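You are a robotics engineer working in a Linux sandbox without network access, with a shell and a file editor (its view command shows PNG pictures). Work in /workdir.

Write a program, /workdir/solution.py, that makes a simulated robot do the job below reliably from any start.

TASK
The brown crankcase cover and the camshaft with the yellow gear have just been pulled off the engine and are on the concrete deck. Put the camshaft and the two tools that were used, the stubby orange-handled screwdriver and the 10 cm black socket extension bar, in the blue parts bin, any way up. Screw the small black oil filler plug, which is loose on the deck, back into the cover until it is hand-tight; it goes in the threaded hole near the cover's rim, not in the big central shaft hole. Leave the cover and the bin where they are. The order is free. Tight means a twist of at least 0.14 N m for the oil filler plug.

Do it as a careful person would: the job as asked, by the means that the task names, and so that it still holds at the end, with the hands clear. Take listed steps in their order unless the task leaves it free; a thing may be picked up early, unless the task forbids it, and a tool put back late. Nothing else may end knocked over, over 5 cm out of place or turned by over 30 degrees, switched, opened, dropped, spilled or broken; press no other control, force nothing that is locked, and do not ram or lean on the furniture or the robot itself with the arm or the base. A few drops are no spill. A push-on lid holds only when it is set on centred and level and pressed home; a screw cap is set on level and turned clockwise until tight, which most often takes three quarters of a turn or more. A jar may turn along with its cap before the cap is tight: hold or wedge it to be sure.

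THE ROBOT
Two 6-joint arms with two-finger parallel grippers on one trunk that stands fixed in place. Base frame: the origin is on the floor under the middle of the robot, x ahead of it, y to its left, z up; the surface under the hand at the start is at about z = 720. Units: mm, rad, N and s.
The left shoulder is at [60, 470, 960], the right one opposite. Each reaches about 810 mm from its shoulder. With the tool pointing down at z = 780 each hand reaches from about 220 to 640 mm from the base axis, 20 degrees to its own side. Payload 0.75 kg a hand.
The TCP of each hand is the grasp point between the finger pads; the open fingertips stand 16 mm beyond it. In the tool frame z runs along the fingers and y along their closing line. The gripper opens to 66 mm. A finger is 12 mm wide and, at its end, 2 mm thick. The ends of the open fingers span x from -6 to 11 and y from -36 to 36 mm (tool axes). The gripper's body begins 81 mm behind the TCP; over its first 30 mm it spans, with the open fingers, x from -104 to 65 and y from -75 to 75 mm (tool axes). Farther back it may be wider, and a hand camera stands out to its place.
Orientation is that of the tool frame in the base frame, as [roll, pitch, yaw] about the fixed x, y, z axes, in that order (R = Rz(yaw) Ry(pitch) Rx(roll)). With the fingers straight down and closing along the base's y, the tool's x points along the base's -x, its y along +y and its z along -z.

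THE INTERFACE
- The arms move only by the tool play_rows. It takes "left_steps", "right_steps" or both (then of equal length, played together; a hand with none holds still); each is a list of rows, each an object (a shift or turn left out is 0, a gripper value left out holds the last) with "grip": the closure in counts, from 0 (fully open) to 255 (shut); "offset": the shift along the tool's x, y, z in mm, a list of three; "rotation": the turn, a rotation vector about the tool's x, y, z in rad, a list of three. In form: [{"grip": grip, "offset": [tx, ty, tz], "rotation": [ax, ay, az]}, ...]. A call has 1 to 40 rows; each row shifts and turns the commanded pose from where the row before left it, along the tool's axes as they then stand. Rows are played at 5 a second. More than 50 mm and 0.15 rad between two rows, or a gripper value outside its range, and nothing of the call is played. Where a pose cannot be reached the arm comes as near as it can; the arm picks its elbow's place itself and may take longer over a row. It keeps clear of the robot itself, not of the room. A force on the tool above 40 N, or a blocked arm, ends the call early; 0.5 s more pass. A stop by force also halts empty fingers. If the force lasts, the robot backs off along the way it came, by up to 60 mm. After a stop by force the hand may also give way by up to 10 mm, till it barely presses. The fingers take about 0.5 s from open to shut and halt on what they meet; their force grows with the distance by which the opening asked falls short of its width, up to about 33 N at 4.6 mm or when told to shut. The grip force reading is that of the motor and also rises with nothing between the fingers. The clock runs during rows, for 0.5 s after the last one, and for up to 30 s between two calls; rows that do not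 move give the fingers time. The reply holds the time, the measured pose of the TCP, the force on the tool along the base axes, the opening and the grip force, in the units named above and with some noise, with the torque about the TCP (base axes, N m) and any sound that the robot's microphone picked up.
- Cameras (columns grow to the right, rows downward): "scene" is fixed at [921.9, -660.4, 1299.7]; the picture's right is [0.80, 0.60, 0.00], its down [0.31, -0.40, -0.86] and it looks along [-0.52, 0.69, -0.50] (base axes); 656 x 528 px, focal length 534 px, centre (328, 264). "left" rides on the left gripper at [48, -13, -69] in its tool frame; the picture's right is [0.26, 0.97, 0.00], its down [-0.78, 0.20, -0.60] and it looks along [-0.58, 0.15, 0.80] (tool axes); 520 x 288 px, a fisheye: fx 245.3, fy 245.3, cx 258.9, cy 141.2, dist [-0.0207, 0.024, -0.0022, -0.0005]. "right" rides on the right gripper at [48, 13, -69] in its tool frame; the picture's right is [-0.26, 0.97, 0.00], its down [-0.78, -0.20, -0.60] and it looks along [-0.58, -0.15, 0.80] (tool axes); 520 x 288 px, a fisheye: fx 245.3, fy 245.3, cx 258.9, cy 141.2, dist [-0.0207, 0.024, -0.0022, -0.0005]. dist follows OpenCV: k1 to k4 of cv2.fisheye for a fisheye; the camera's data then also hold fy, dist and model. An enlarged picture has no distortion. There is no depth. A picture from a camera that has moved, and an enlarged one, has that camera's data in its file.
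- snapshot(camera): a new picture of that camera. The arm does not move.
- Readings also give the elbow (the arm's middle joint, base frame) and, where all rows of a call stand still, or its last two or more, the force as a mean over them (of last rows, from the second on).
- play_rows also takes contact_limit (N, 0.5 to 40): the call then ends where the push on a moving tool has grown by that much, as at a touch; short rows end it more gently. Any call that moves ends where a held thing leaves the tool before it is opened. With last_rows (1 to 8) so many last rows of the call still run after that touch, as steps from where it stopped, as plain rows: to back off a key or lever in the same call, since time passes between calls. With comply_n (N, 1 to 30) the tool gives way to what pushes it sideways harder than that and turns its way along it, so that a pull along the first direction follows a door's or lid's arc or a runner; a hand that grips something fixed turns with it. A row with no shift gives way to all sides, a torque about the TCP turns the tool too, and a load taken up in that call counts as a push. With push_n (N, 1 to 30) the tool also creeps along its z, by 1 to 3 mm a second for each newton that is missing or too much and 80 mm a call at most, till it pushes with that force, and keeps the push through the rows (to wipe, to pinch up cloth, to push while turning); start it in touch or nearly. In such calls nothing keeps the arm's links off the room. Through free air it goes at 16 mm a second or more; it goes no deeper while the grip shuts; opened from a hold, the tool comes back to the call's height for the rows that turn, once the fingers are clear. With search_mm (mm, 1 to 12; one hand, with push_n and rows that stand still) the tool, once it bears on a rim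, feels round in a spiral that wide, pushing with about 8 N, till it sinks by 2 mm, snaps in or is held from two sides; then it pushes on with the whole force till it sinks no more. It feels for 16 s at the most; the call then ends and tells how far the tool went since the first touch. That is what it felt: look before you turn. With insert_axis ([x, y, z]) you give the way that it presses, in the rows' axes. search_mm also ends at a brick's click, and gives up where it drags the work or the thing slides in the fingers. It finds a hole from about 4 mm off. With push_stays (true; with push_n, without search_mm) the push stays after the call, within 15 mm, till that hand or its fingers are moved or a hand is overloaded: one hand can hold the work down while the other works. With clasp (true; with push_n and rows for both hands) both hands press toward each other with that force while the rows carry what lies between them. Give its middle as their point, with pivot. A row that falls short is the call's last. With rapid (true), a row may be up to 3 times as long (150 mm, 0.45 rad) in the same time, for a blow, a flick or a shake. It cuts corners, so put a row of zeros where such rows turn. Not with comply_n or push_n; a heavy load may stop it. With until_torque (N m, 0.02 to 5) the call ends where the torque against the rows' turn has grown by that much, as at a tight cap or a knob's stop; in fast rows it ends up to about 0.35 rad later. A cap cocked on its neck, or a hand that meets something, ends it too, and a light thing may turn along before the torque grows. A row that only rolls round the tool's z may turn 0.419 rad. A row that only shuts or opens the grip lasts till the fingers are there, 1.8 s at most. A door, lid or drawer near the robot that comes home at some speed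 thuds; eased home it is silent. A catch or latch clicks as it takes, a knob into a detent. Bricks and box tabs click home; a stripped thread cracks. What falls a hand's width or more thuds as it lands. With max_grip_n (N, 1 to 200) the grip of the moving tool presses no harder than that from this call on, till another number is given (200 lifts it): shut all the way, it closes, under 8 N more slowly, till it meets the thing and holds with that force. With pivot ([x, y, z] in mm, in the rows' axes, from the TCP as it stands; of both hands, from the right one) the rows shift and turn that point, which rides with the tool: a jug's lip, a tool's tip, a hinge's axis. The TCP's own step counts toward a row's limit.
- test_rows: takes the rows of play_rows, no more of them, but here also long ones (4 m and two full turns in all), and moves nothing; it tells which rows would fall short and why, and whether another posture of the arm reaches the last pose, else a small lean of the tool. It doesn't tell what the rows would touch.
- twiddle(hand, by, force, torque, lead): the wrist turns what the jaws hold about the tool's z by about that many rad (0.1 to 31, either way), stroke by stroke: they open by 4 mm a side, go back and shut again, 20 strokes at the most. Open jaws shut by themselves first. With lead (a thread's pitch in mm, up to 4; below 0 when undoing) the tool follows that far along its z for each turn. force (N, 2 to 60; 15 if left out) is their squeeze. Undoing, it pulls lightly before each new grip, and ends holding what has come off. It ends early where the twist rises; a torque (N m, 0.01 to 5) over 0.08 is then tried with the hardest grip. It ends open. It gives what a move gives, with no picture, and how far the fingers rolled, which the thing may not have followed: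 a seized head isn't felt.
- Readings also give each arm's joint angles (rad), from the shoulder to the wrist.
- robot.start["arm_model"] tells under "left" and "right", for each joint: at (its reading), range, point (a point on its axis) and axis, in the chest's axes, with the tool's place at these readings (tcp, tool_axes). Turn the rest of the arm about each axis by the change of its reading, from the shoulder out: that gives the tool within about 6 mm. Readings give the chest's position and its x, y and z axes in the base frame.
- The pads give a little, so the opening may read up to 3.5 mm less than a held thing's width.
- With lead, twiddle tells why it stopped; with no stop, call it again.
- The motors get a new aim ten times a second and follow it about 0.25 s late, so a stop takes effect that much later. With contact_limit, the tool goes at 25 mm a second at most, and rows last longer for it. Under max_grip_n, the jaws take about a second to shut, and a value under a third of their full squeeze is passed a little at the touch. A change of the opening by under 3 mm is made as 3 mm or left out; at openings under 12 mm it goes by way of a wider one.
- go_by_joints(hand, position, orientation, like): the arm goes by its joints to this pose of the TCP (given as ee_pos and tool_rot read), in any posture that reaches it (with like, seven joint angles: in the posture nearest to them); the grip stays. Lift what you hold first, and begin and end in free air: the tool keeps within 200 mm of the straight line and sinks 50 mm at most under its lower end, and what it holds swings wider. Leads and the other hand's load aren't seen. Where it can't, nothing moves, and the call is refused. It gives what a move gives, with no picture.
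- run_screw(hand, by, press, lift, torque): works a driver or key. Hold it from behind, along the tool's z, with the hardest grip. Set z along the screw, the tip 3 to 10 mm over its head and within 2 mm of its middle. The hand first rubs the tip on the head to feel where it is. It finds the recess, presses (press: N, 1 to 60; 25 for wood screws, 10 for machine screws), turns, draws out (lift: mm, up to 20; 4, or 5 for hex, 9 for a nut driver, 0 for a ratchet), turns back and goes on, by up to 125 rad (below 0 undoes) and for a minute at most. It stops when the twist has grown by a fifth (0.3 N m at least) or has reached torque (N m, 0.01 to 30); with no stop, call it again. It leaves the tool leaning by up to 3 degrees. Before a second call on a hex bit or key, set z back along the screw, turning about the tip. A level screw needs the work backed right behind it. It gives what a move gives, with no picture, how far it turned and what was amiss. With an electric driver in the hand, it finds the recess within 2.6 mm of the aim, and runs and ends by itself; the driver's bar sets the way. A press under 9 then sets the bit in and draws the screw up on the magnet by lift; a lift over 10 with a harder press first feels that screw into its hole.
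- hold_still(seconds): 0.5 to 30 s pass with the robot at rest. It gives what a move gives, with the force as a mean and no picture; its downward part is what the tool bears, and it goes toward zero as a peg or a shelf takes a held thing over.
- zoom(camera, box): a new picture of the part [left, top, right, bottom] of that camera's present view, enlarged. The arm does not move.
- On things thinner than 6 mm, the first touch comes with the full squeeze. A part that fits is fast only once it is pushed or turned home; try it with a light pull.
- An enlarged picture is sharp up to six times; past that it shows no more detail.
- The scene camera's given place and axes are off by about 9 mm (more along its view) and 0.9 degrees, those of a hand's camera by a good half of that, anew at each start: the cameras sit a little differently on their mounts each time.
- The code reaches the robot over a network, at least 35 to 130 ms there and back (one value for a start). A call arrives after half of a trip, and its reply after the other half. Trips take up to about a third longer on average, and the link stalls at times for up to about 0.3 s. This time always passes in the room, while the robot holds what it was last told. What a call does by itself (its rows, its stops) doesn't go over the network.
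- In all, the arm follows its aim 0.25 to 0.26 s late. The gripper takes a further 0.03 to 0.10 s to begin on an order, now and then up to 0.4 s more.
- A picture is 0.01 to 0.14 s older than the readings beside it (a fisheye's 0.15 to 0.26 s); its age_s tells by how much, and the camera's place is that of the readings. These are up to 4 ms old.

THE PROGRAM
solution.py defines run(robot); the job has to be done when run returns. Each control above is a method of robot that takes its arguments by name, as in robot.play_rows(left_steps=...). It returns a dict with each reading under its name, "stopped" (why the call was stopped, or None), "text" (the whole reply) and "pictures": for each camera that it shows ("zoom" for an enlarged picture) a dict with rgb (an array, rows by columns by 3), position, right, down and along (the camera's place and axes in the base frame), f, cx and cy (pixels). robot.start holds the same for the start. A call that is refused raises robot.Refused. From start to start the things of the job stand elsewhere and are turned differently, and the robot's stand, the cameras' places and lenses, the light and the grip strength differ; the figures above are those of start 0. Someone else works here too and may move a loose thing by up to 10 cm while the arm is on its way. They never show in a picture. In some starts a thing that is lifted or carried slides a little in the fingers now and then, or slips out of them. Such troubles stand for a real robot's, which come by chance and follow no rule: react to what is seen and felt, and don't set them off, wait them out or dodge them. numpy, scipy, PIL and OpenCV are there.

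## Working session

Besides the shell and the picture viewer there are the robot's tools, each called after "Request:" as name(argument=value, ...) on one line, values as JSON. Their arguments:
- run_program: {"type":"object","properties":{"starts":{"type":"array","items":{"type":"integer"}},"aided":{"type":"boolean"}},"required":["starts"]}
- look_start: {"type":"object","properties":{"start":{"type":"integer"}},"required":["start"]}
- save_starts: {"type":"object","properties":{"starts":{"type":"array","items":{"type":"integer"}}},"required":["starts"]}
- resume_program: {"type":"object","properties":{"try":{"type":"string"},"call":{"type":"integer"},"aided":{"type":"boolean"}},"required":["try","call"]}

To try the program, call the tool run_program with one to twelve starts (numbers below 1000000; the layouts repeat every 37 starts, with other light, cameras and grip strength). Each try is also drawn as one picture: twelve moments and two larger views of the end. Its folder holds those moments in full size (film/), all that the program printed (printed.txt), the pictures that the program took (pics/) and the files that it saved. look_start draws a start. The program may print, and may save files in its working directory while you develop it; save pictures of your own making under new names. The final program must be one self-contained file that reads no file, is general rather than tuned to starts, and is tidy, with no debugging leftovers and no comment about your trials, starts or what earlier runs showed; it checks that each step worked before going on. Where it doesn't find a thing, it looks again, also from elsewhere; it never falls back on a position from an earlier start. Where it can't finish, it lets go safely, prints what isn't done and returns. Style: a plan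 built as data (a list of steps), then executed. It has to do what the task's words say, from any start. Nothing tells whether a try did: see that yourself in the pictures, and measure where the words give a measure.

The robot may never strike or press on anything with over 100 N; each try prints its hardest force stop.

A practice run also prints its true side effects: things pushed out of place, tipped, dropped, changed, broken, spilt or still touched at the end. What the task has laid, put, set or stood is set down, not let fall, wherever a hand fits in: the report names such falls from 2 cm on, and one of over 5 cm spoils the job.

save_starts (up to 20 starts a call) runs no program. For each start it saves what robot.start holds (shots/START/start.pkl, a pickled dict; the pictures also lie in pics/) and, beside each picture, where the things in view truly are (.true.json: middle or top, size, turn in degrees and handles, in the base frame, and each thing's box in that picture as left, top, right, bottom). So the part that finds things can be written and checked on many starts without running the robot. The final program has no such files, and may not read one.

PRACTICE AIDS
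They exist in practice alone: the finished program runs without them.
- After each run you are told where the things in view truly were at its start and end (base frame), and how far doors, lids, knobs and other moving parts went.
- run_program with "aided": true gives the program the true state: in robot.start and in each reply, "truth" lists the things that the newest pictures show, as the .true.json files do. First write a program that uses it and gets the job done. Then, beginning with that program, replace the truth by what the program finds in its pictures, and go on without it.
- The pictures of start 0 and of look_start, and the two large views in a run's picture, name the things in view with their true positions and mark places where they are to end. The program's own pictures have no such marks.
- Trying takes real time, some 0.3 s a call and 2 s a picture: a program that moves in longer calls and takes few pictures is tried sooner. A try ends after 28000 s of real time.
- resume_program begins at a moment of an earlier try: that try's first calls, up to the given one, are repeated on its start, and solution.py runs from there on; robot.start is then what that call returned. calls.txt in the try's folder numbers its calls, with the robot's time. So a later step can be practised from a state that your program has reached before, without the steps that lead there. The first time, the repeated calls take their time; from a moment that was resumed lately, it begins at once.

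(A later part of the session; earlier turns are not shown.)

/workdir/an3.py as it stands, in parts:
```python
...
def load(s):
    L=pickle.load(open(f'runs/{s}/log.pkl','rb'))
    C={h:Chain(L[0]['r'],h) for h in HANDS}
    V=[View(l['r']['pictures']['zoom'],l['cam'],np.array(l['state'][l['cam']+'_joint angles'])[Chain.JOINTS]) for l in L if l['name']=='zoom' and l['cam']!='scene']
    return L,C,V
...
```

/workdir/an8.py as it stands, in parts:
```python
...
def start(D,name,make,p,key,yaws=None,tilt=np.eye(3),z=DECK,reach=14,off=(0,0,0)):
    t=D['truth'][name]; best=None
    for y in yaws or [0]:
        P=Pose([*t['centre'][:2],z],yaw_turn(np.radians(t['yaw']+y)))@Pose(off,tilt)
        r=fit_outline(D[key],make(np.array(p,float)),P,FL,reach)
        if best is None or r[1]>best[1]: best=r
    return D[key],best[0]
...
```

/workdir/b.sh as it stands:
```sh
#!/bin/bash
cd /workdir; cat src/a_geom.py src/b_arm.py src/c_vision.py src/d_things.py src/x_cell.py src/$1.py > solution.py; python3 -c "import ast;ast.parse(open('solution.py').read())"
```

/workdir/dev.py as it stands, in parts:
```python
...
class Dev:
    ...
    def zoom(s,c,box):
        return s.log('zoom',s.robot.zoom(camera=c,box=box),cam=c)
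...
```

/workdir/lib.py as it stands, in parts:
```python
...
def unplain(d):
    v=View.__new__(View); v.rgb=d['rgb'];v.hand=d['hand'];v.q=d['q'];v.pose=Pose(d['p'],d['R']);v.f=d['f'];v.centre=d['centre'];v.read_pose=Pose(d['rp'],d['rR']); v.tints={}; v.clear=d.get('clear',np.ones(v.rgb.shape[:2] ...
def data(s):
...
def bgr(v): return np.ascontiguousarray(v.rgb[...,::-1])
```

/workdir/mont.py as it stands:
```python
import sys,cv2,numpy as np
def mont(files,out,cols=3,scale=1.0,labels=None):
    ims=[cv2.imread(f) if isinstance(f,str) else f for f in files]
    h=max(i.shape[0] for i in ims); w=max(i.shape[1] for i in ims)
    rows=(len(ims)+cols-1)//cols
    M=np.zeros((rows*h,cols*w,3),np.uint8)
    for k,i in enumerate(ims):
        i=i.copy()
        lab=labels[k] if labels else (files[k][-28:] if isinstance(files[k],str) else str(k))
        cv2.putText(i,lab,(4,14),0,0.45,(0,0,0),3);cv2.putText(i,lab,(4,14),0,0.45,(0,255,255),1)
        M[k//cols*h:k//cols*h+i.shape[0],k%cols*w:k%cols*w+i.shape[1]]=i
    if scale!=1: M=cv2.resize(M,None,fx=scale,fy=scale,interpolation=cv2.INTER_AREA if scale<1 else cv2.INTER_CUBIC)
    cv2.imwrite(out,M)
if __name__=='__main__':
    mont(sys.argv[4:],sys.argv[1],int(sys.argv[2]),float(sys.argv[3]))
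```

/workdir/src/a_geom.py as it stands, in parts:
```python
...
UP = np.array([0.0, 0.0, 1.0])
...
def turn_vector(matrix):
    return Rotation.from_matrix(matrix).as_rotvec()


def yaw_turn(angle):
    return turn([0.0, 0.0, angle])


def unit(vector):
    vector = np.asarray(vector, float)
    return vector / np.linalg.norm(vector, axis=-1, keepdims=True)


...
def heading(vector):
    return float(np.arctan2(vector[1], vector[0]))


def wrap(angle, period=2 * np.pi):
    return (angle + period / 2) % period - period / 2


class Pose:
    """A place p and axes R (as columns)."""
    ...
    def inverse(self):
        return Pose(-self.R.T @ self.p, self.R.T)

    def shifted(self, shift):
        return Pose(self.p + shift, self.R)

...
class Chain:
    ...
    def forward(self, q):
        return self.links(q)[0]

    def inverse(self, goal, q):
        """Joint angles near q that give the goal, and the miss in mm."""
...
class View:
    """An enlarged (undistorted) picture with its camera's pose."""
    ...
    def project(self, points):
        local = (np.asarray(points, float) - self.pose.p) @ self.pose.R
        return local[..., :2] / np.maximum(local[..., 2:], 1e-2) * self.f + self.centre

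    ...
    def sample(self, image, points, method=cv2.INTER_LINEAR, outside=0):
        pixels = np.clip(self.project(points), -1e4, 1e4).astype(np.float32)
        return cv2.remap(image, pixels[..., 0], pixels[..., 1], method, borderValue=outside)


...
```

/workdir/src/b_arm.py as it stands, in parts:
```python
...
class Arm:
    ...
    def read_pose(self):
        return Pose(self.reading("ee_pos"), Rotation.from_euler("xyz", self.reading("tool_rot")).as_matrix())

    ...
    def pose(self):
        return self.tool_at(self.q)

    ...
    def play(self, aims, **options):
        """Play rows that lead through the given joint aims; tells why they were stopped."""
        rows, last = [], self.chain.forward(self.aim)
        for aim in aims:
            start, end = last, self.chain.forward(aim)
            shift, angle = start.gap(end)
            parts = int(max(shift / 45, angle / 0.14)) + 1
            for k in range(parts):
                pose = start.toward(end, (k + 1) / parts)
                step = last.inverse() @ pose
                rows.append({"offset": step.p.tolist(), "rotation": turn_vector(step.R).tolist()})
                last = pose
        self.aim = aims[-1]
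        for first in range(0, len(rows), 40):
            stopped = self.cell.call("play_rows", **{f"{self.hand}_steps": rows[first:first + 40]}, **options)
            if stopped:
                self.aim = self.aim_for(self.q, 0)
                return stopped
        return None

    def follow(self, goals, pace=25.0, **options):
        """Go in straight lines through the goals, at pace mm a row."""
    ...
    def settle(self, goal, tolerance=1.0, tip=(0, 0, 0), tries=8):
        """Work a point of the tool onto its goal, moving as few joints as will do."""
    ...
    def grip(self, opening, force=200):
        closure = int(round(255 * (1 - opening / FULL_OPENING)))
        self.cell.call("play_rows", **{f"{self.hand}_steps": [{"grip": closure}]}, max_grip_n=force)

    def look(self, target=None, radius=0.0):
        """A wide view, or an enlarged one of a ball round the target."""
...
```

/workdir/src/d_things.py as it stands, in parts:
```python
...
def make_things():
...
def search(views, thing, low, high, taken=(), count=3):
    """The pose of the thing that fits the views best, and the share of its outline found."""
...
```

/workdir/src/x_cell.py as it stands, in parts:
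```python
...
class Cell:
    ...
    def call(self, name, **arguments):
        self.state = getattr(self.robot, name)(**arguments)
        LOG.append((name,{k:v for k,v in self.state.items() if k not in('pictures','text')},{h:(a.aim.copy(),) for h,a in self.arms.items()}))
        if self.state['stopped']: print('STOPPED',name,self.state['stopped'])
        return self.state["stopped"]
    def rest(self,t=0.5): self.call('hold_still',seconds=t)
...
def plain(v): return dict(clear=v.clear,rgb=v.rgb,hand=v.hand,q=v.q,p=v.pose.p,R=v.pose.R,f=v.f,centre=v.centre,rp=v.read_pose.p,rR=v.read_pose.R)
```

View /workdir/v/a.png

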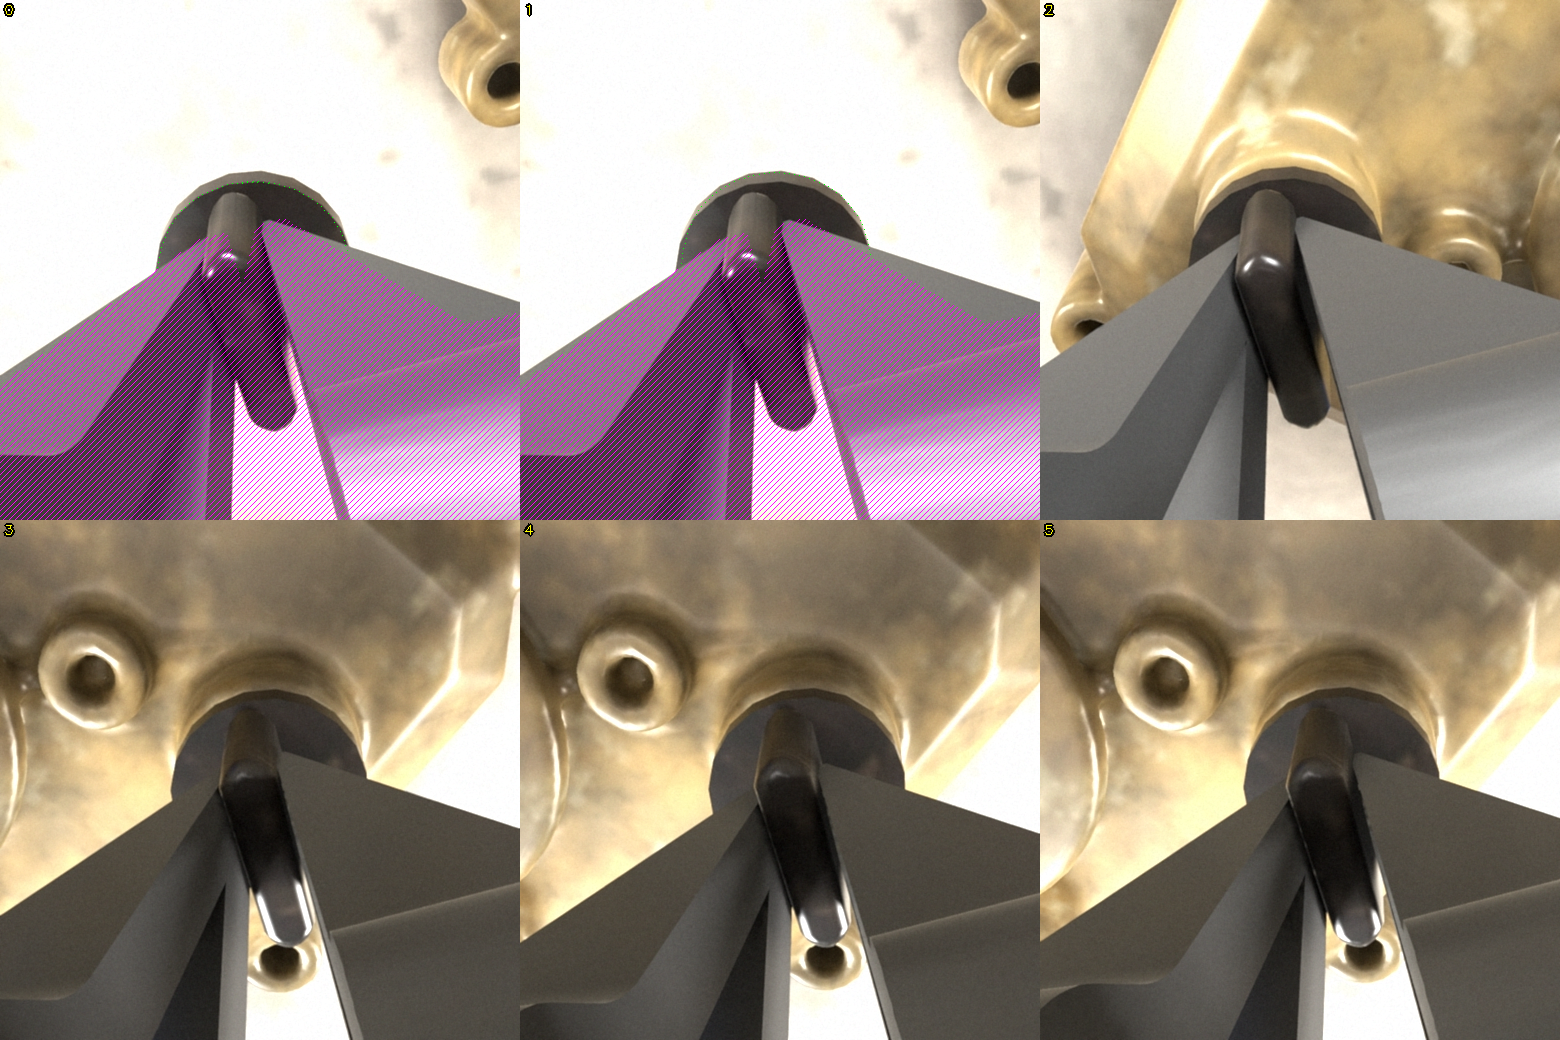

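```bash
cd /workdir && grep -n "hold_still" runs/007_start2/calls.txt | tail -3 | cut -c1-200; tail -16 runs/007_start2/calls.txt | cut -c1-150; ls runs/007_start2; cat > src/x_res.py <<'E'
def st(a,tag):
    s=a.cell.state; h=a.hand
    print(tag,'tcp',a.pose.p.round(1),'yaw %.1f'%np.degrees(heading(a.pose.R[:,1])),'F',s[h+'_ft_force'],'M',s[h+'_moment'],'w',a.opening,'lag',(1e3*(a.aim-a.q)).round().astype(int))
def resume(robot,run):
    D=pickle.load(open(f'/workdir/runs/{run}/data.pkl','rb')); now=robot.start
    class Rb: start=D['start']
    cell=Cell(Rb); cell.robot=robot; cell.state=now
    for h,a in cell.arms.items(): a.robot=robot; a.errors=D['errors'][h]; a.aim=D['log'][-1][2][h][0]
    np.set_printoptions(precision=1,suppress=True,linewidth=170)
    return cell,D
def tr(cell,*names):
    for t in cell.state.get('truth',[]):
        if t['name'] in names: print('    TRUE',{k:v for k,v in t.items() if k not in('size','box')})
E
cat > src/x_exp3.py <<'E'
def run(robot):
    cell,D=resume(robot,'007_start2'); R=cell.arms['right']; hole=D['hole_p']
    held=Pose([.3,0,35.8],np.diag([-1,1,-1])); yaw=heading(-R.pose.R[:,0]); print(R.q)
    at=lambda z,yaw: Pose(hole+[0,0,z],yaw_turn(yaw))@held.inverse()
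    yaw+=np.pi/2
    R.follow([at(4,yaw)]); R.settle(at(3,yaw),0.8,held.p)
    for z in (-3,-9,-11): R.follow([at(z,yaw)],pace=3); st(R,'z%d'%z)
    for k in range(5):
        for j in range(9):
            y=yaw-np.radians(20*(j+1)); g=Pose(R.pose.p*(1,1,0)+(0,0,R.pose.p[2]-1.5),at(0,y).R)
            R.follow([g]); st(R,'turn %d'%(180*k+20*j+20))
            m=cell.state['right_moment'][2]
            if abs(m)>0.22: break
        else:
            R.grip(34); p=R.pose; R.follow([p.shifted([0,0,24])]); R.follow([Pose(p.p+[0,0,24],at(0,yaw-1.5).R),Pose(p.p+[0,0,24],at(0,yaw).R)],pace=28); R.settle(Pose(p.p+[0,0,22],at(0,yaw).R)); R.follow([Pose(p.p,at(0,yaw).R)]);R.settle(Pose(p.p,at(0,yaw).R))
            R.grip(0); st(R,'regrip'); continue
        break
    R.grip(30); R.look(hole+[0,0,10],35); R.follow([R.pose.shifted([0,0,50])])
E
sed -i 's#src/x_cell.py#src/x_cell.py src/x_res.py#' b.sh; ./b.sh x_exp3
```

```text
63:63 92.3 s hold_still
75:75 106.5 s hold_still
86:86 118.4 s hold_still
84 116.1 s play_rows
85 117.1 s play_rows
86 118.4 s hold_still
87 119.6 s play_rows
88 120.5 s play_rows
89 121.5 s play_rows
90 122.5 s play_rows
91 123.6 s play_rows
92 125.0 s play_rows
93 125.1 s zoom
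94 152.9 s twiddle
95 153.0 s zoom
96 175.7 s twiddle
97 175.8 s zoom
98 197.8 s twiddle
99 197.9 s zoom
calls.txt
data.pkl
film
film.png
pics
printed.txt
solution.py
```

Request:
resume_program(try="runs/007_start2", call=86, aided=true)

```text
start 2: the program ran to its end; ended at 229 s after 90 calls; force stops 0; side effects: none; picture: runs/008_start2/film.png
truly, at the start (base frame, mm): camshaft middle [390.0, 205.0, 793.0], turned 170.0 degrees; parts bin top [573.0, 378.0, 724.0], turned 74.0 degrees; stubby screwdriver middle [348.0, 397.0, 734.0], turned -91.0 degrees; parts bin middle [573.0, 378.0, 782.0], turned 74.0 degrees; extension bar middle [272.0, 77.0, 729.0], turned 110.0 degrees; crankcase cover middle [469.0, -31.0, 748.0], turned 85.0 degrees; oil filler plug middle [550.0, -190.0, 738.0], turned 0.0 degrees
truly, at the end (base frame, mm): camshaft middle [390.0, 205.0, 793.0], turned 170.0 degrees; parts bin top [573.0, 378.0, 724.0], turned 74.0 degrees; stubby screwdriver middle [348.0, 397.0, 734.0], turned -91.0 degrees; parts bin middle [573.0, 378.0, 782.0], turned 74.0 degrees; extension bar middle [272.0, 77.0, 729.0], turned 110.0 degrees; crankcase cover middle [471.0, -30.0, 748.0], turned 86.0 degrees; oil filler plug middle [506.0, -111.0, 782.0], turned 131.0 degrees; cover bolt middle [761.0, -410.0, 916.0], turned 85.0 degrees; cover bolt middle [759.0, -434.0, 916.0], turned 93.0 degrees; 10 mm tee wrench middle [804.0, -385.0, 729.0], turned -90.0 degrees; cover bolt middle [760.0, -457.0, 916.0], turned 73.0 degrees
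0.03] w 5.9 lag [ 2 -8  1 -2 -7  5]
regrip tcp [ 502.4 -109.8  800.6] yaw -140.4 F [17.7, 14.2, -0.6] M [-0.36, 0.21, 0.01] w 5.9 lag [ -1 -45   0   0  -7  -2]
turn 380 tcp [ 502.5 -110.7  800.1] yaw -160.5 F [-16.6, -15.4, 2.2] M [0.58, -0.15, 0.05] w 5.9 lag [  3  -3 -19  -1   6   5]
turn 400 tcp [ 502.6 -110.6  800.7] yaw 179.9 F [-19.1, -17.5, 3.0] M [0.21, -0.4, 0.09] w 5.9 lag [  2  -4 -12   3   0  10]
turn 420 tcp [ 502.6 -110.6  800.4] yaw 159.7 F [-14.5, -11.9, 4.6] M [0.09, -0.15, 0.07] w 5.9 lag [ 0 -7 -9  4 -5  6]
turn 440 tcp [ 501.8 -109.9  799.8] yaw 139.9 F [-19.2, -15.4, 3.9] M [0.28, -0.46, 0.1] w 5.9 lag [ -2  -9   6  -1 -11  11]
turn 460 tcp [ 501.4 -110.   799.8] yaw 119.7 F [1.8, 1.1, 1.1] M [0.24, -0.03, 0.04] w 5.9 lag [ -1 -24   2   0  -9   6]
turn 480 tcp [ 501.3 -109.7  800.1] yaw 99.8 F [12.7, 12.0, 1.6] M [-0.4, 0.37, 0.08] w 5.9 lag [ -3 -26   3   3  -8   8]
turn 500 tcp [ 501.9 -110.4  798.9] yaw 79.8 F [-14.3, -12.3, 3.4] M [0.12, -0.12, 0.07] w 5.9 lag [ 0 -8  2  2 -6 10]
turn 520 tcp [ 502.1 -110.3  799.5] yaw 59.8 F [-2.0, 0.5, 6.5] M [-0.25, 0.26, 0.06] w 5.9 lag [  0  -6   5   2 -10   9]
turn 540 tcp [ 502.1 -109.8  799.8] yaw 39.7 F [-1.2, 0.3, 6.2] M [-0.26, 0.27, 0.07] w 5.9 lag [ 0 -7  4  0 -9  8]
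regrip tcp [ 505.3 -107.2  803.6] yaw -140.4 F [19.3, 15.7, -0.1] M [-0.4, 0.28, -0.01] w 5.9 lag [  4 -48   0   1  -7   0]
turn 560 tcp [ 505.5 -106.2  803.8] yaw -160.1 F [-23.4, -20.2, 2.4] M [0.54, -0.22, 0.01] w 5.9 lag [  2 -13   5  -3 -11  10]
turn 580 tcp [ 505.5 -106.7  802.9] yaw -180.0 F [22.3, 19.0, 0.1] M [-0.15, 0.46, 0.05] w 5.9 lag [  3 -41   6   0 -11  13]
turn 600 tcp [ 505.8 -106.4  803.4] yaw 160.0 F [20.3, 16.5, -0.3] M [-0.29, 0.26, 0.05] w 5.9 lag [  1 -48   6   4 -11  12]
turn 620 tcp [ 505.8 -107.4  803.1] yaw 140.0 F [-6.5, -5.0, 0.2] M [-0.25, 0.11, 0.05] w 5.9 lag [  1 -22  -5   2  -3  15]
turn 640 tcp [ 505.6 -107.3  802.9] yaw 119.7 F [-21.3, -18.2, 3.0] M [0.36, -0.37, 0.03] w 5.9 lag [  1  -9   7   1 -12   9]
turn 660 tcp [ 505.8 -107.4  802.9] yaw 99.8 F [20.7, 16.2, 2.3] M [-0.24, 0.44, 0.01] w 5.9 lag [  1 -33   8   1 -14  10]
turn 680 tcp [ 505.8 -108.   802.3] yaw 80.1 F [23.7, 20.5, -1.4] M [-0.42, 0.31, 0.04] w 5.9 lag [  2 -48   1   2  -7  15]
turn 700 tcp [ 505.8 -108.   802.8] yaw 60.4 F [-0.6, -0.9, 0.2] M [0.09, 0.01, 0.12] w 5.9 lag [  2 -44   3   2  -9  20]
turn 720 tcp [ 504.8 -108.3  802.8] yaw 40.5 F [-9.0, -9.0, 0.1] M [0.31, -0.1, 0.32] w 5.9 lag [  1 -31   3   2 -14  21]
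```

```bash
cd /workdir && head -26 runs/008_start2/printed.txt
```

```text
[ 0.7  0.9  1.  -0.1  1.2  0. ]
z-3 tcp [ 501.5 -109.5  808.9] yaw -140.7 F [4.6, 4.5, 4.3] M [-0.32, 0.27, 0.01] w 5.9 lag [ 0 -7  2  0 -5 -5]
z-9 tcp [ 501.8 -110.7  803.2] yaw -140.4 F [5.7, 5.9, 8.0] M [-0.28, 0.42, -0.01] w 5.9 lag [ 3 -7  3 -1 -9  2]
z-11 tcp [ 502.1 -110.5  802.9] yaw -140.4 F [15.4, 12.4, 12.2] M [-0.24, 0.57, -0.06] w 5.9 lag [  6  -4   3  -3 -10   8]
turn 20 tcp [ 501.5 -110.   803.2] yaw -160.0 F [-18.5, -16.0, 5.1] M [0.33, -0.23, 0.08] w 5.9 lag [ 1 -6  2 -1 -8 11]
turn 40 tcp [ 501.7 -110.8  802.7] yaw 179.5 F [-11.0, -10.7, 6.1] M [0.04, -0.09, 0.05] w 5.9 lag [  2  -8   4   1 -11   5]
turn 60 tcp [ 501.6 -110.8  802.3] yaw 159.8 F [16.3, 12.7, 3.0] M [-0.23, 0.31, 0.03] w 5.9 lag [  2 -25   3   0  -8   9]
turn 80 tcp [ 501.6 -110.8  802.3] yaw 139.8 F [19.1, 14.8, 7.8] M [-0.45, 0.54, 0.04] w 5.9 lag [  2 -14   2   0  -7   9]
turn 100 tcp [ 500.9 -109.9  802.3] yaw 119.8 F [-10.8, -8.5, 4.3] M [0.01, -0.04, 0.08] w 5.9 lag [ 0 -6  2  1 -7  7]
turn 120 tcp [ 501.9 -110.4  802.3] yaw 99.6 F [6.0, 5.0, 6.8] M [-0.29, 0.27, 0.04] w 5.9 lag [ 1 -6  2  1 -6  8]
turn 140 tcp [ 501.5 -110.8  801.8] yaw 79.9 F [-5.4, -5.2, 4.6] M [-0.15, 0.36, 0.04] w 5.9 lag [  2  -4 -10   0  -4  12]
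turn 160 tcp [ 501.9 -110.4  802.3] yaw 59.8 F [-2.2, -2.7, 5.0] M [0.07, 0.02, 0.04] w 5.9 lag [ 2 -6  5  0 -8 10]
turn 180 tcp [ 501.3 -109.7  802.3] yaw 39.5 F [-5.1, -5.8, 6.7] M [0.33, -0.1, 0.05] w 5.9 lag [ 0 -6 -1  1 -7  2]
regrip tcp [ 501.6 -109.9  804.6] yaw -140.5 F [18.4, 15.2, -0.8] M [-0.29, 0.35, -0.03] w 5.9 lag [  1 -45  -3   0  -8  -1]
turn 200 tcp [ 502.1 -110.2  804.9] yaw -160.2 F [-20.9, -19.1, 1.8] M [0.62, -0.18, 0.05] w 5.9 lag [ 5 -8 -6 -4 -5 12]
turn 220 tcp [ 502.3 -109.8  804.9] yaw 179.7 F [16.9, 13.4, 10.0] M [-0.08, 0.53, 0.01] w 5.9 lag [ 1 -7  4  1 -8  5]
turn 240 tcp [ 502.5 -110.1  804.7] yaw 159.6 F [-18.6, -15.5, 4.3] M [0.16, -0.34, 0.09] w 5.9 lag [ 0 -7  3  2 -8  7]
turn 260 tcp [ 502.  -110.5  803.8] yaw 139.6 F [-11.6, -9.0, 5.0] M [0.16, -0.22, 0.07] w 5.9 lag [ 0 -7  1  2 -8  7]
turn 280 tcp [ 502.3 -110.   804.4] yaw 119.6 F [14.7, 13.7, 3.7] M [-0.32, 0.42, 0.02] w 5.9 lag [  0 -24   6   1  -9   7]
turn 300 tcp [ 502.  -110.5  803.8] yaw 99.7 F [-5.8, -4.8, 5.2] M [0.07, 0.39, 0.06] w 5.9 lag [ 0 -5 -2  1 -6  7]
turn 320 tcp [ 501.7 -110.1  803.8] yaw 79.6 F [-13.7, -12.3, 4.6] M [0.11, -0.15, 0.07] w 5.9 lag [  0  -7   4   0 -10   6]
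turn 340 tcp [ 502.4 -110.   804.4] yaw 59.8 F [-1.1, -2.2, 5.3] M [0.02, 0.64, 0.02] w 5.9 lag [  2  -8   7  -2 -10   9]
turn 360 tcp [ 502.1 -110.3  803.2] yaw 39.5 F [-16.1, -13.9, 3.0] M [0.4, 0.23, 0.03] w 5.9 lag [ 2 -8  1 -2 -7  5]
regrip tcp [ 502.4 -109.8  800.6] yaw -140.4 F [17.7, 14.2, -0.6] M [-0.36, 0.21, 0.01] w 5.9 lag [ -1 -45   0   0  -7  -2]
turn 380 tcp [ 502.5 -110.7  800.1] yaw -160.5 F [-16.6, -15.4, 2.2] M [0.58, -0.15, 0.05] w 5.9 lag [  3  -3 -19  -1   6   5]
turn 400 tcp [ 502.6 -110.6  800.7] yaw 179.9 F [-19.1, -17.5, 3.0] M [0.21, -0.4, 0.09] w 5.9 lag [  2  -4 -12   3   0  10]
```

```bash
cd /workdir && tail -7 runs/008_start2/calls.txt; cat > src/x_exp3.py <<'E'
def run(robot):
    cell,D=resume(robot,'007_start2'); R=cell.arms['right']; hole=D['hole_p']
    R.aim=R.q+1e-3*np.array([1,-31,3,2,-14,21])
    for k in range(14):
        cell.call('play_rows',right_steps=[{'rotation':[0,0,0.07]},{}]); R.aim[5]+=0.07; st(R,'t%d'%k); tr(cell,'crankcase cover')
        t=cell.state['text']
        if 'sound' in t: print(t[t.index('sound'):][:100])
    R.grip(30); R.look(hole+[0,0,10],35); R.follow([R.pose.shifted([0,0,50])])
E
./b.sh x_exp3
```

```text
170 223.7 s play_rows
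171 224.8 s play_rows
172 226.0 s play_rows
173 227.2 s play_rows
174 228.1 s play_rows
175 228.2 s zoom
176 229.4 s play_rows
```

Request:
resume_program(try="runs/008_start2", call=173, aided=true)

```text
start 2: the program ran to its end; ended at 244 s after 17 calls; force stops 0; side effects: side cover was pushed out of place; picture: runs/009_start2/film.png
truly, at the start (base frame, mm): camshaft middle [390.0, 205.0, 793.0], turned 170.0 degrees; parts bin top [573.0, 378.0, 724.0], turned 74.0 degrees; stubby screwdriver middle [348.0, 397.0, 734.0], turned -91.0 degrees; parts bin middle [573.0, 378.0, 782.0], turned 74.0 degrees; extension bar middle [272.0, 77.0, 729.0], turned 110.0 degrees; crankcase cover middle [469.0, -31.0, 748.0], turned 85.0 degrees; oil filler plug middle [550.0, -190.0, 738.0], turned 0.0 degrees
truly, at the end (base frame, mm): camshaft middle [390.0, 205.0, 793.0], turned 170.0 degrees; parts bin top [573.0, 378.0, 724.0], turned 74.0 degrees; stubby screwdriver middle [348.0, 397.0, 734.0], turned -91.0 degrees; parts bin middle [573.0, 378.0, 782.0], turned 74.0 degrees; extension bar middle [272.0, 77.0, 729.0], turned 110.0 degrees; crankcase cover middle [527.0, -21.0, 748.0], turned 47.0 degrees; oil filler plug middle [503.0, -106.0, 782.0], turned 91.0 degrees; cover bolt middle [761.0, -410.0, 916.0], turned 85.0 degrees; cover bolt middle [759.0, -434.0, 916.0], turned 93.0 degrees; 10 mm tee wrench middle [804.0, -385.0, 729.0], turned -90.0 degrees; cover bolt middle [760.0, -457.0, 916.0], turned 73.0 degrees
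[478.0, -26.0, 748.0], 'yaw': 80.0, 'tilt': 0, 'foot_top_z': [720.0, 776.0]}
t4 tcp [ 502.8 -107.   801.9] yaw 22.3 F [17.9, 15.2, 2.0] M [-0.48, 0.21, 0.69] w 8.4 lag [ -3 -29  -4   2  -9  49]
    TRUE {'name': 'crankcase cover', 'centre': [479.0, -25.0, 748.0], 'yaw': 79.0, 'tilt': 0, 'foot_top_z': [720.0, 776.0]}
t5 tcp [ 502.5 -106.3  802.5] yaw 17.7 F [-17.7, -14.0, -0.1] M [0.06, -0.41, 0.52] w 8.8 lag [ -5 -28  -4   4  -9  37]
    TRUE {'name': 'crankcase cover', 'centre': [483.0, -23.0, 748.0], 'yaw': 76.0, 'tilt': 0, 'foot_top_z': [720.0, 776.0]}
t6 tcp [ 501.8 -106.1  803.4] yaw 13.6 F [-18.8, -15.8, -0.5] M [-0.02, -0.11, 0.43] w 8.4 lag [ -5 -29   1   1 -17  35]
    TRUE {'name': 'crankcase cover', 'centre': [491.0, -21.0, 748.0], 'yaw': 71.0, 'tilt': 0, 'foot_top_z': [720.0, 776.0]}
t7 tcp [ 501.3 -106.   802.3] yaw 9.5 F [-15.6, -12.1, -0.1] M [-0.01, -0.06, 0.45] w 8.0 lag [ -5 -31   1  -1 -17  35]
    TRUE {'name': 'crankcase cover', 'centre': [499.0, -20.0, 748.0], 'yaw': 65.0, 'tilt': 0, 'foot_top_z': [720.0, 776.0]}
t8 tcp [ 502.4 -105.7  803.1] yaw 5.8 F [-4.0, -3.0, -0.4] M [-0.13, -0.07, 0.46] w 8.0 lag [ -5 -29   0   1 -12  39]
    TRUE {'name': 'crankcase cover', 'centre': [504.0, -19.0, 748.0], 'yaw': 62.0, 'tilt': 0, 'foot_top_z': [720.0, 776.0]}
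t9 tcp [ 502.2 -105.   803.4] yaw 1.7 F [-7.9, -4.5, 0.0] M [0.02, -0.06, 0.48] w 8.4 lag [ -6 -29   1   1 -12  36]
    TRUE {'name': 'crankcase cover', 'centre': [509.0, -19.0, 748.0], 'yaw': 59.0, 'tilt': 0, 'foot_top_z': [720.0, 776.0]}
t10 tcp [ 502.2 -105.1  803.4] yaw -2.3 F [-7.4, -5.0, -0.1] M [-0.01, -0.05, 0.49] w 8.8 lag [ -6 -29   1   1 -12  37]
    TRUE {'name': 'crankcase cover', 'centre': [513.0, -19.0, 748.0], 'yaw': 56.0, 'tilt': 0, 'foot_top_z': [720.0, 776.0]}
t11 tcp [ 502.3 -104.5  803.4] yaw -6.0 F [3.0, 4.3, -0.1] M [-0.15, 0.1, 0.48] w 9.1 lag [ -6 -29   1  -1 -10  43]
    TRUE {'name': 'crankcase cover', 'centre': [517.0, -20.0, 748.0], 'yaw': 53.0, 'tilt': 0, 'foot_top_z': [720.0, 776.0]}
t12 tcp [ 501.5 -103.7  803.1] yaw -10.1 F [2.9, 4.7, 0.9] M [-0.23, 0.18, 0.49] w 9.4 lag [ -8 -29   0  -1  -9  40]
    TRUE {'name': 'crankcase cover', 'centre': [522.0, -20.0, 748.0], 'yaw': 50.0, 'tilt': 0, 'foot_top_z': [720.0, 776.0]}
t13 tcp [ 501.8 -103.4  803.1] yaw -14.3 F [1.6, 3.9, -0.1] M [-0.33, 0.21, 0.48] w 9.4 lag [ -8 -29   0  -1  -7  36]
    TRUE {'name': 'crankcase cover', 'centre': [527.0, -21.0, 748.0], 'yaw': 47.0, 'tilt': 0, 'foot_top_z': [720.0, 776.0]}
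```

```bash
cd /workdir
cat > src/x_exp4.py <<'E'
def run(robot):
    cell=Cell(robot); R=cell.arms['right']; c=robot.start['pictures']['scene']; cam=np.array(c['position']); out=[]
    S=View(c); p=np.array([430,-330,1020.]); d=unit(p+[0,0,60]-cam); r=unit(np.cross(d,UP)); dn=np.cross(d,r)
    for name,(x,z) in dict(x=(d,dn),y=(r,dn),nx=(-d,dn),z=(dn,-d)).items():
        g=Pose(p,np.c_[x,np.cross(z,x),z])
        if name=='z': g=Pose([520,-430,1080],g.R)
        try: cell.call('go_by_joints',hand='right',position=g.p.tolist(),orientation=Rotation.from_matrix(g.R).as_euler('xyz').tolist())
        except robot.Refused as e: print(name,e); continue
        for w in (66,14):
            R.grip(w); cell.rest(); u=S.project(R.pose([0,0,-90])); box=np.r_[u-[112,90],u+[112,90]]; box=np.clip(box,0,[656,528,656,528])
            v=View(robot.zoom(camera='scene',box=[int(b) for b in box])['pictures']['zoom']); out.append((name,w,plain(v),R.pose.p,R.pose.R))
    pickle.dump(out,open('data.pkl','wb'))
E
./b.sh x_exp4
```

```text
(no output)
```

Request:
run_program(starts=[0], aided=true)

```text
start 0: the program ran to its end; ended at 22 s after 22 calls; force stops 0; side effects: none; picture: runs/010_start0/film.png
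truly, at the start (base frame, mm): camshaft middle [335.0, 174.0, 793.0], turned 13.0 degrees; parts bin top [689.0, 204.0, 724.0], turned 7.0 degrees; stubby screwdriver middle [507.0, 376.0, 734.0], turned -1.0 degrees; parts bin middle [689.0, 204.0, 782.0], turned 7.0 degrees; extension bar middle [362.0, -99.0, 729.0], turned -177.0 degrees; crankcase cover middle [593.0, -159.0, 748.0], turned 15.0 degrees
truly, at the end (base frame, mm): camshaft middle [335.0, 174.0, 793.0], turned 13.0 degrees; parts bin top [689.0, 204.0, 724.0], turned 7.0 degrees; stubby screwdriver middle [507.0, 376.0, 734.0], turned -1.0 degrees; parts bin middle [689.0, 204.0, 782.0], turned 7.0 degrees; extension bar middle [362.0, -99.0, 729.0], turned -177.0 degrees; crankcase cover middle [593.0, -159.0, 748.0], turned 15.0 degrees; oil filler plug middle [600.0, -340.0, 738.0], turned 0.0 degrees
z it found no way there; nothing moved
```

```bash
cd /workdir && cat > t7.py <<'E'
exec(open('lib.py').read())
O=pickle.load(open('runs/010_start0/data.pkl','rb')); ims=[]
for name,w,d,p,R in O:
    v=unplain(d); P=Pose(p,R); a,z=np.meshgrid(np.arange(-130,130,.5),np.arange(-260,40,.5))
    G=np.dstack([a,0*a,z]) if name=='y' else np.dstack([0*a,a,z])
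    im=v.sample(bgr(v),P(G),cv2.INTER_CUBIC); im=(255*(im/255.)**0.6).astype(np.uint8)
    for k in range(-120,130,20): im[:,int((k+130)*2)][::6]=(0,0,255); cv2.putText(im,str(k),(int((k+130)*2)-10,595),0,.33,(0,0,255))
    for k in range(-240,40,20): im[int((k+260)*2)][::6]=(0,0,255); cv2.putText(im,str(k),(0,int((k+260)*2)),0,.33,(0,0,255))
    ims.append(im)
mont([ims[i] for i in (0,2,4,1,3,5)],'v/a.png',3)
E
python3 t7.py
```

```text
(no output)
```

View /workdir/v/a.png

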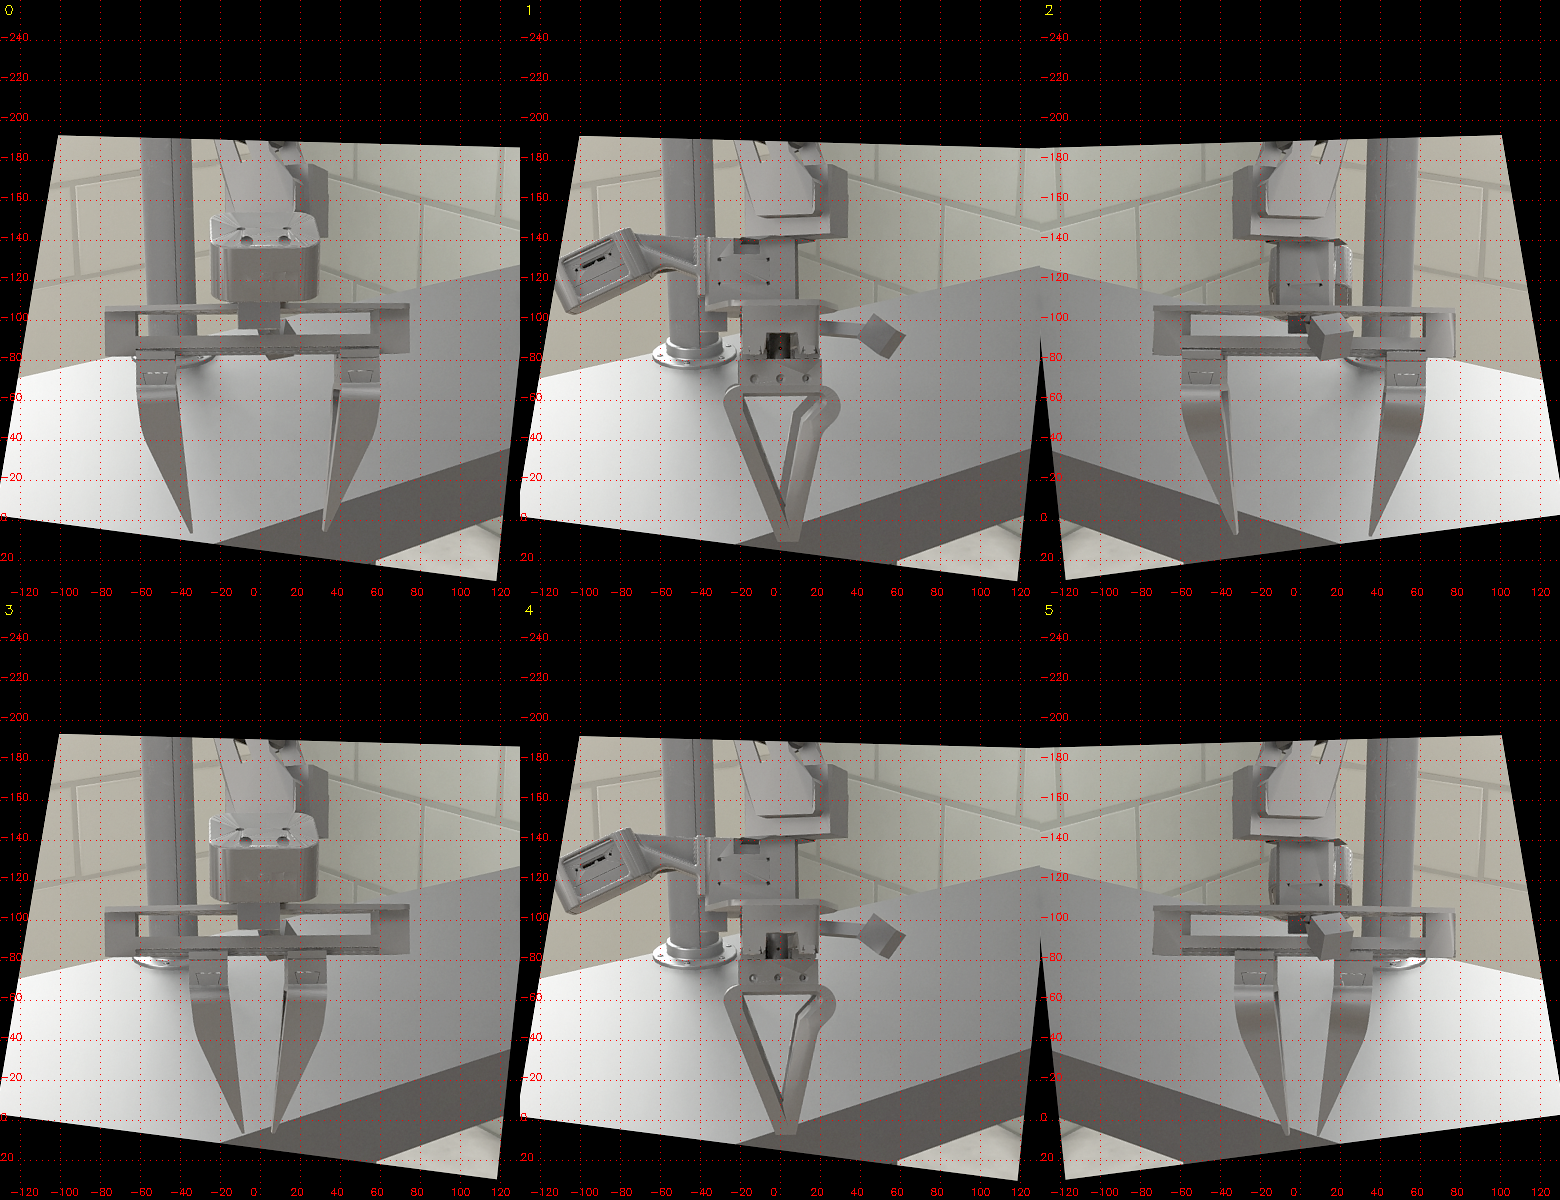

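```bash
cd /workdir
cat > t8.py <<'E'
exec(open('lib.py').read())
import json
ims=[]
for s in range(37):
    T=[]
    for c in ['scene','left','right']: T+=[t for t in json.load(open(f'shots/{s}/pics/000_{c}.true.json'))['things'] if 'centre' in t]
    im=np.full((330,400,3),255,np.uint8); P=lambda p:(int(200-p[1]/4),int(310-p[0]/4))
    col={'camshaft':(0,200,220),'parts bin':(255,0,0),'stubby screwdriver':(0,100,255),'extension bar':(0,0,0),'crankcase cover':(40,90,130),'oil filler plug':(0,0,255)}
    for t in T:
        y=np.radians(t['yaw']); w,l=np.array(t['size'][:2])/2
        c=Pose(t['centre'],yaw_turn(y))([[-w,-l,0],[w,-l,0],[w,l,0],[-w,l,0]]); pts=np.array([P(p) for p in c])
        cv2.polylines(im,[pts],True,col.get(t['name'],(170,170,170)),1)
        if t['name']=='parts bin': cv2.line(im,tuple(map(int,pts[0])),tuple(map(int,pts[1])),(255,0,255),2)
        if t['name']=='crankcase cover': cv2.circle(im,P(Pose(t['centre'],yaw_turn(y))([-75,-38,0])),3,(0,0,255),-1)
    for y in(470,-470): cv2.circle(im,P((60,y)),149,(200,230,200),1); cv2.circle(im,P((60,y)),3,(0,150,0),-1)
    ims.append(im[60:,25:375])
mont(ims,'v/a.png',7,0.8)
E
python3 t8.py
```

```text
(no output)
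```

View /workdir/v/a.png

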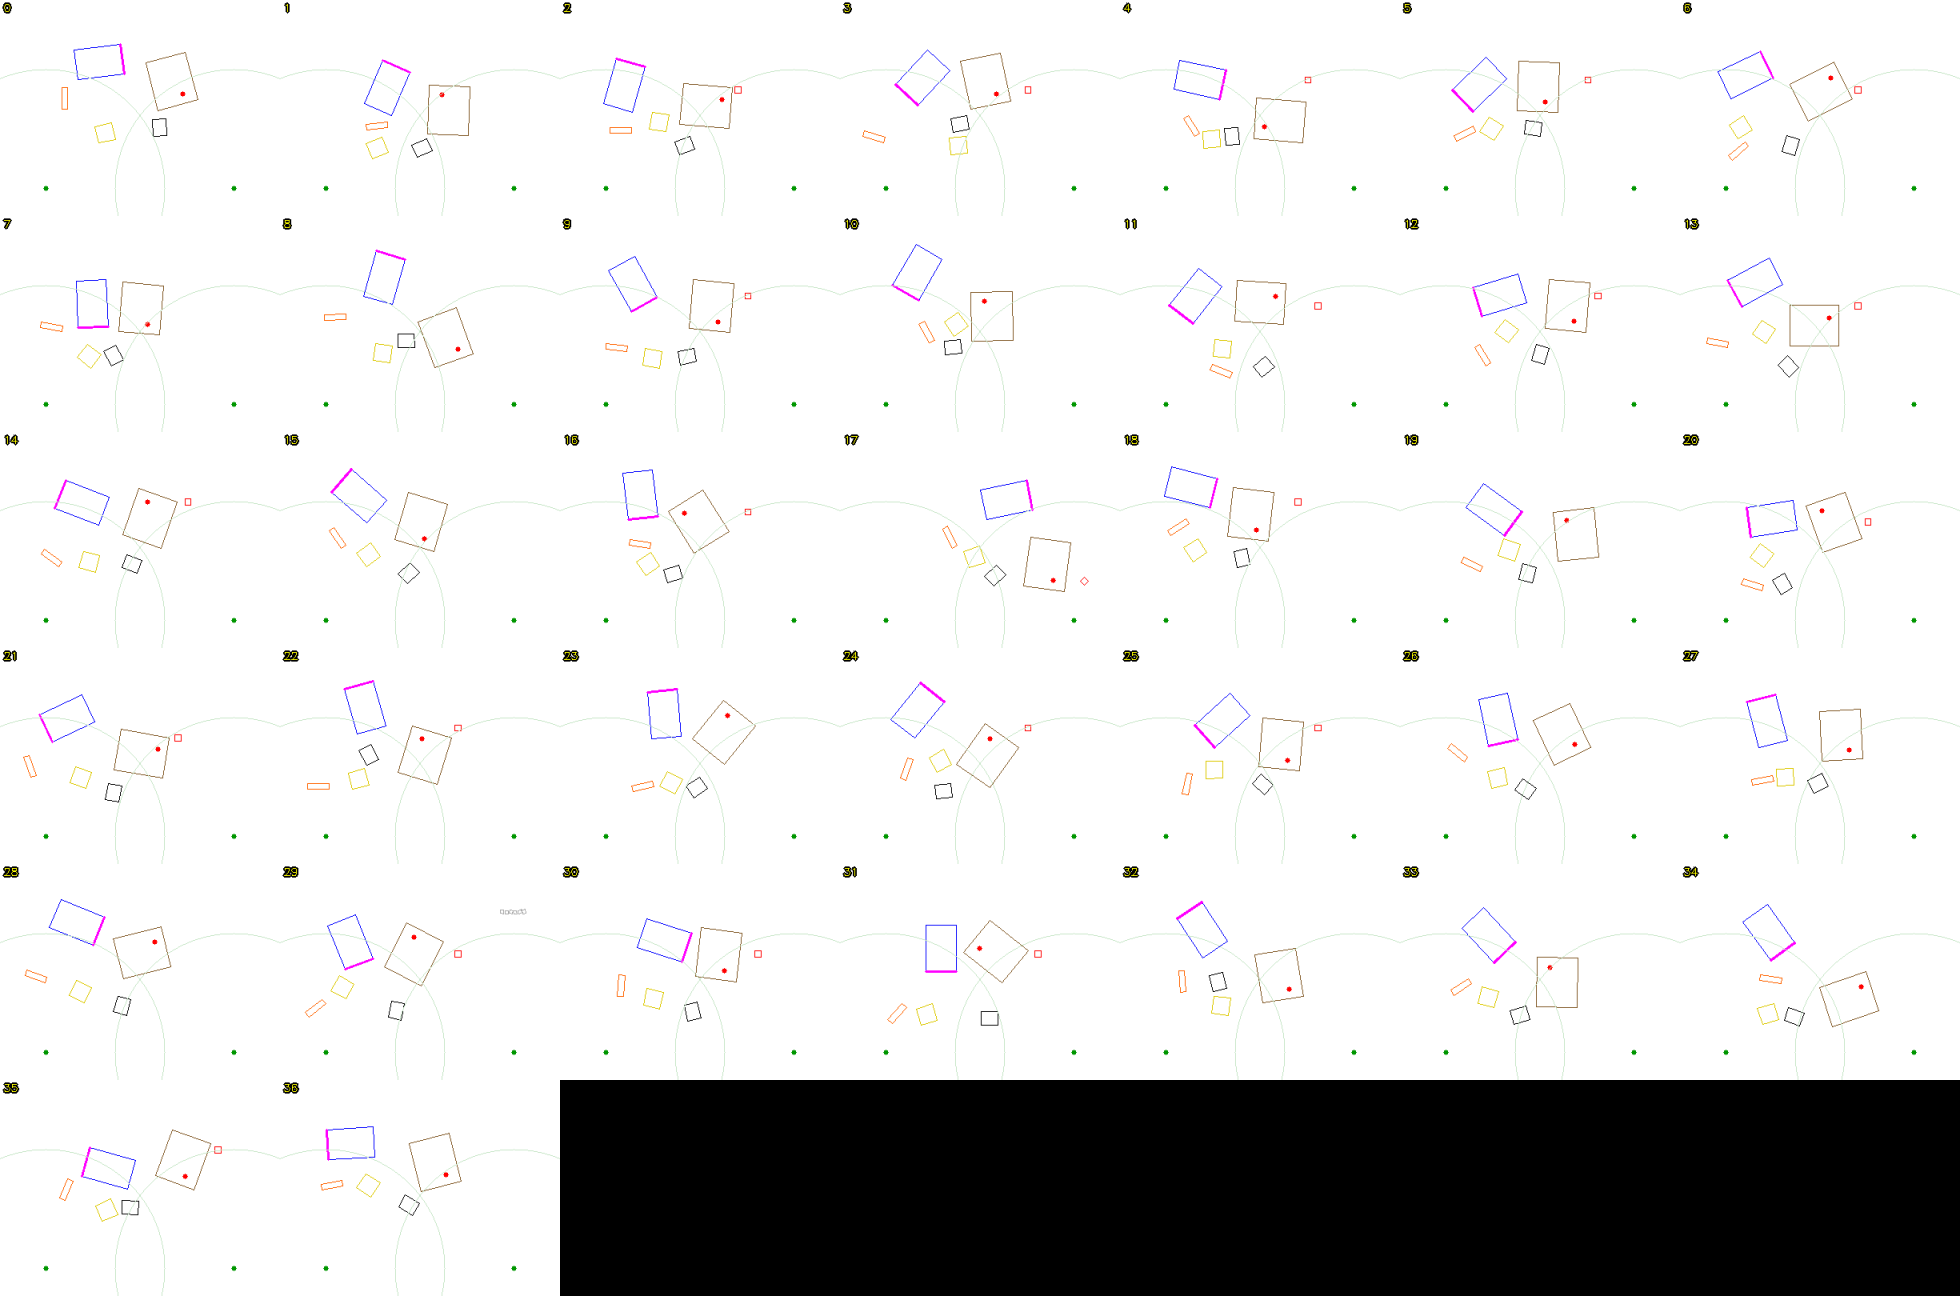

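```bash
cd /workdir && cat > t9.py <<'E'
exec(open('lib.py').read())
for r in ('006_start2','006_start12','007_start2'):
    D=data(r); E=[]
    for n,st,A in D['log']:
        for h,a in D['arms'].items():
            a.cell.state=st; P=a.chain.forward(a.q); E.append(np.r_[P.p-a.read_pose().p,1e3*turn_vector(P.R@a.read_pose().R.T)])
    print(np.mean(E,0),np.std(E,0),np.abs(E).max(0))
    if 'truth' in D:
        T=make_things(); taken=[]
        for n,t in T.items():
            if n in('bar','screwdriver','bin','cover'):
                tr=D['truth'][{'bar':'extension bar','screwdriver':'stubby screwdriver','bin':'parts bin','cover':'crankcase cover'}[n]]; c=np.array(tr['centre'])
                p,sh=search(D['survey'],t,c[:2]-130,c[:2]+130); print(n,np.degrees(wrap(heading(p.R[:,2 if n in('bar','screwdriver') else 0])-np.radians(tr['yaw']))).round(1),Pose(c,yaw_turn(np.radians(tr['yaw']))).inverse()(p.p))
E
python3 t9.py
python3 - <<'E'
exec(open('/workdir/lib.py').read())
D=data('006_start12'); D2=data('006_start2'); mont([bgr(v) for v in D['parts bin'][:3]+D2['camshaft'][:3]],'v/a.png',3,0.9)
E
```

```text
[-0.  -0.2  0.2  0.   0.  -0.2] [0.2 0.2 0.3 0.9 1.1 1.1] [0.7 0.9 1.1 3.4 3.  3.4]
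cover 32.3 [-76.8 -38.6 -27. ]
bin 0.6 [  1.1   3.4 -63.2]
screwdriver -0.1 [-8.7 -2.9 -1.7]
bar 158.1 [-17.4 145.5  -2.4]
[-0.1 -0.  -0.  -0.1 -0.1 -0. ] [0.2 0.2 0.3 0.8 1.2 1. ] [0.8 0.7 1.2 2.5 3.7 2.8]
cover 32.2 [-75.6 -38.5 -27.5]
bin 0.6 [ -1.9  -3.6 -61.4]
screwdriver 0.4 [-4.5  0.2 -1.6]
bar -141.3 [ 2.2  0.7 -2.9]
[-0.1 -0.1  0.2  0.4  0.3 -0.4] [0.2 0.3 0.3 1.  1.1 0.9] [0.8 0.9 1.  2.3 3.5 2.4]
```

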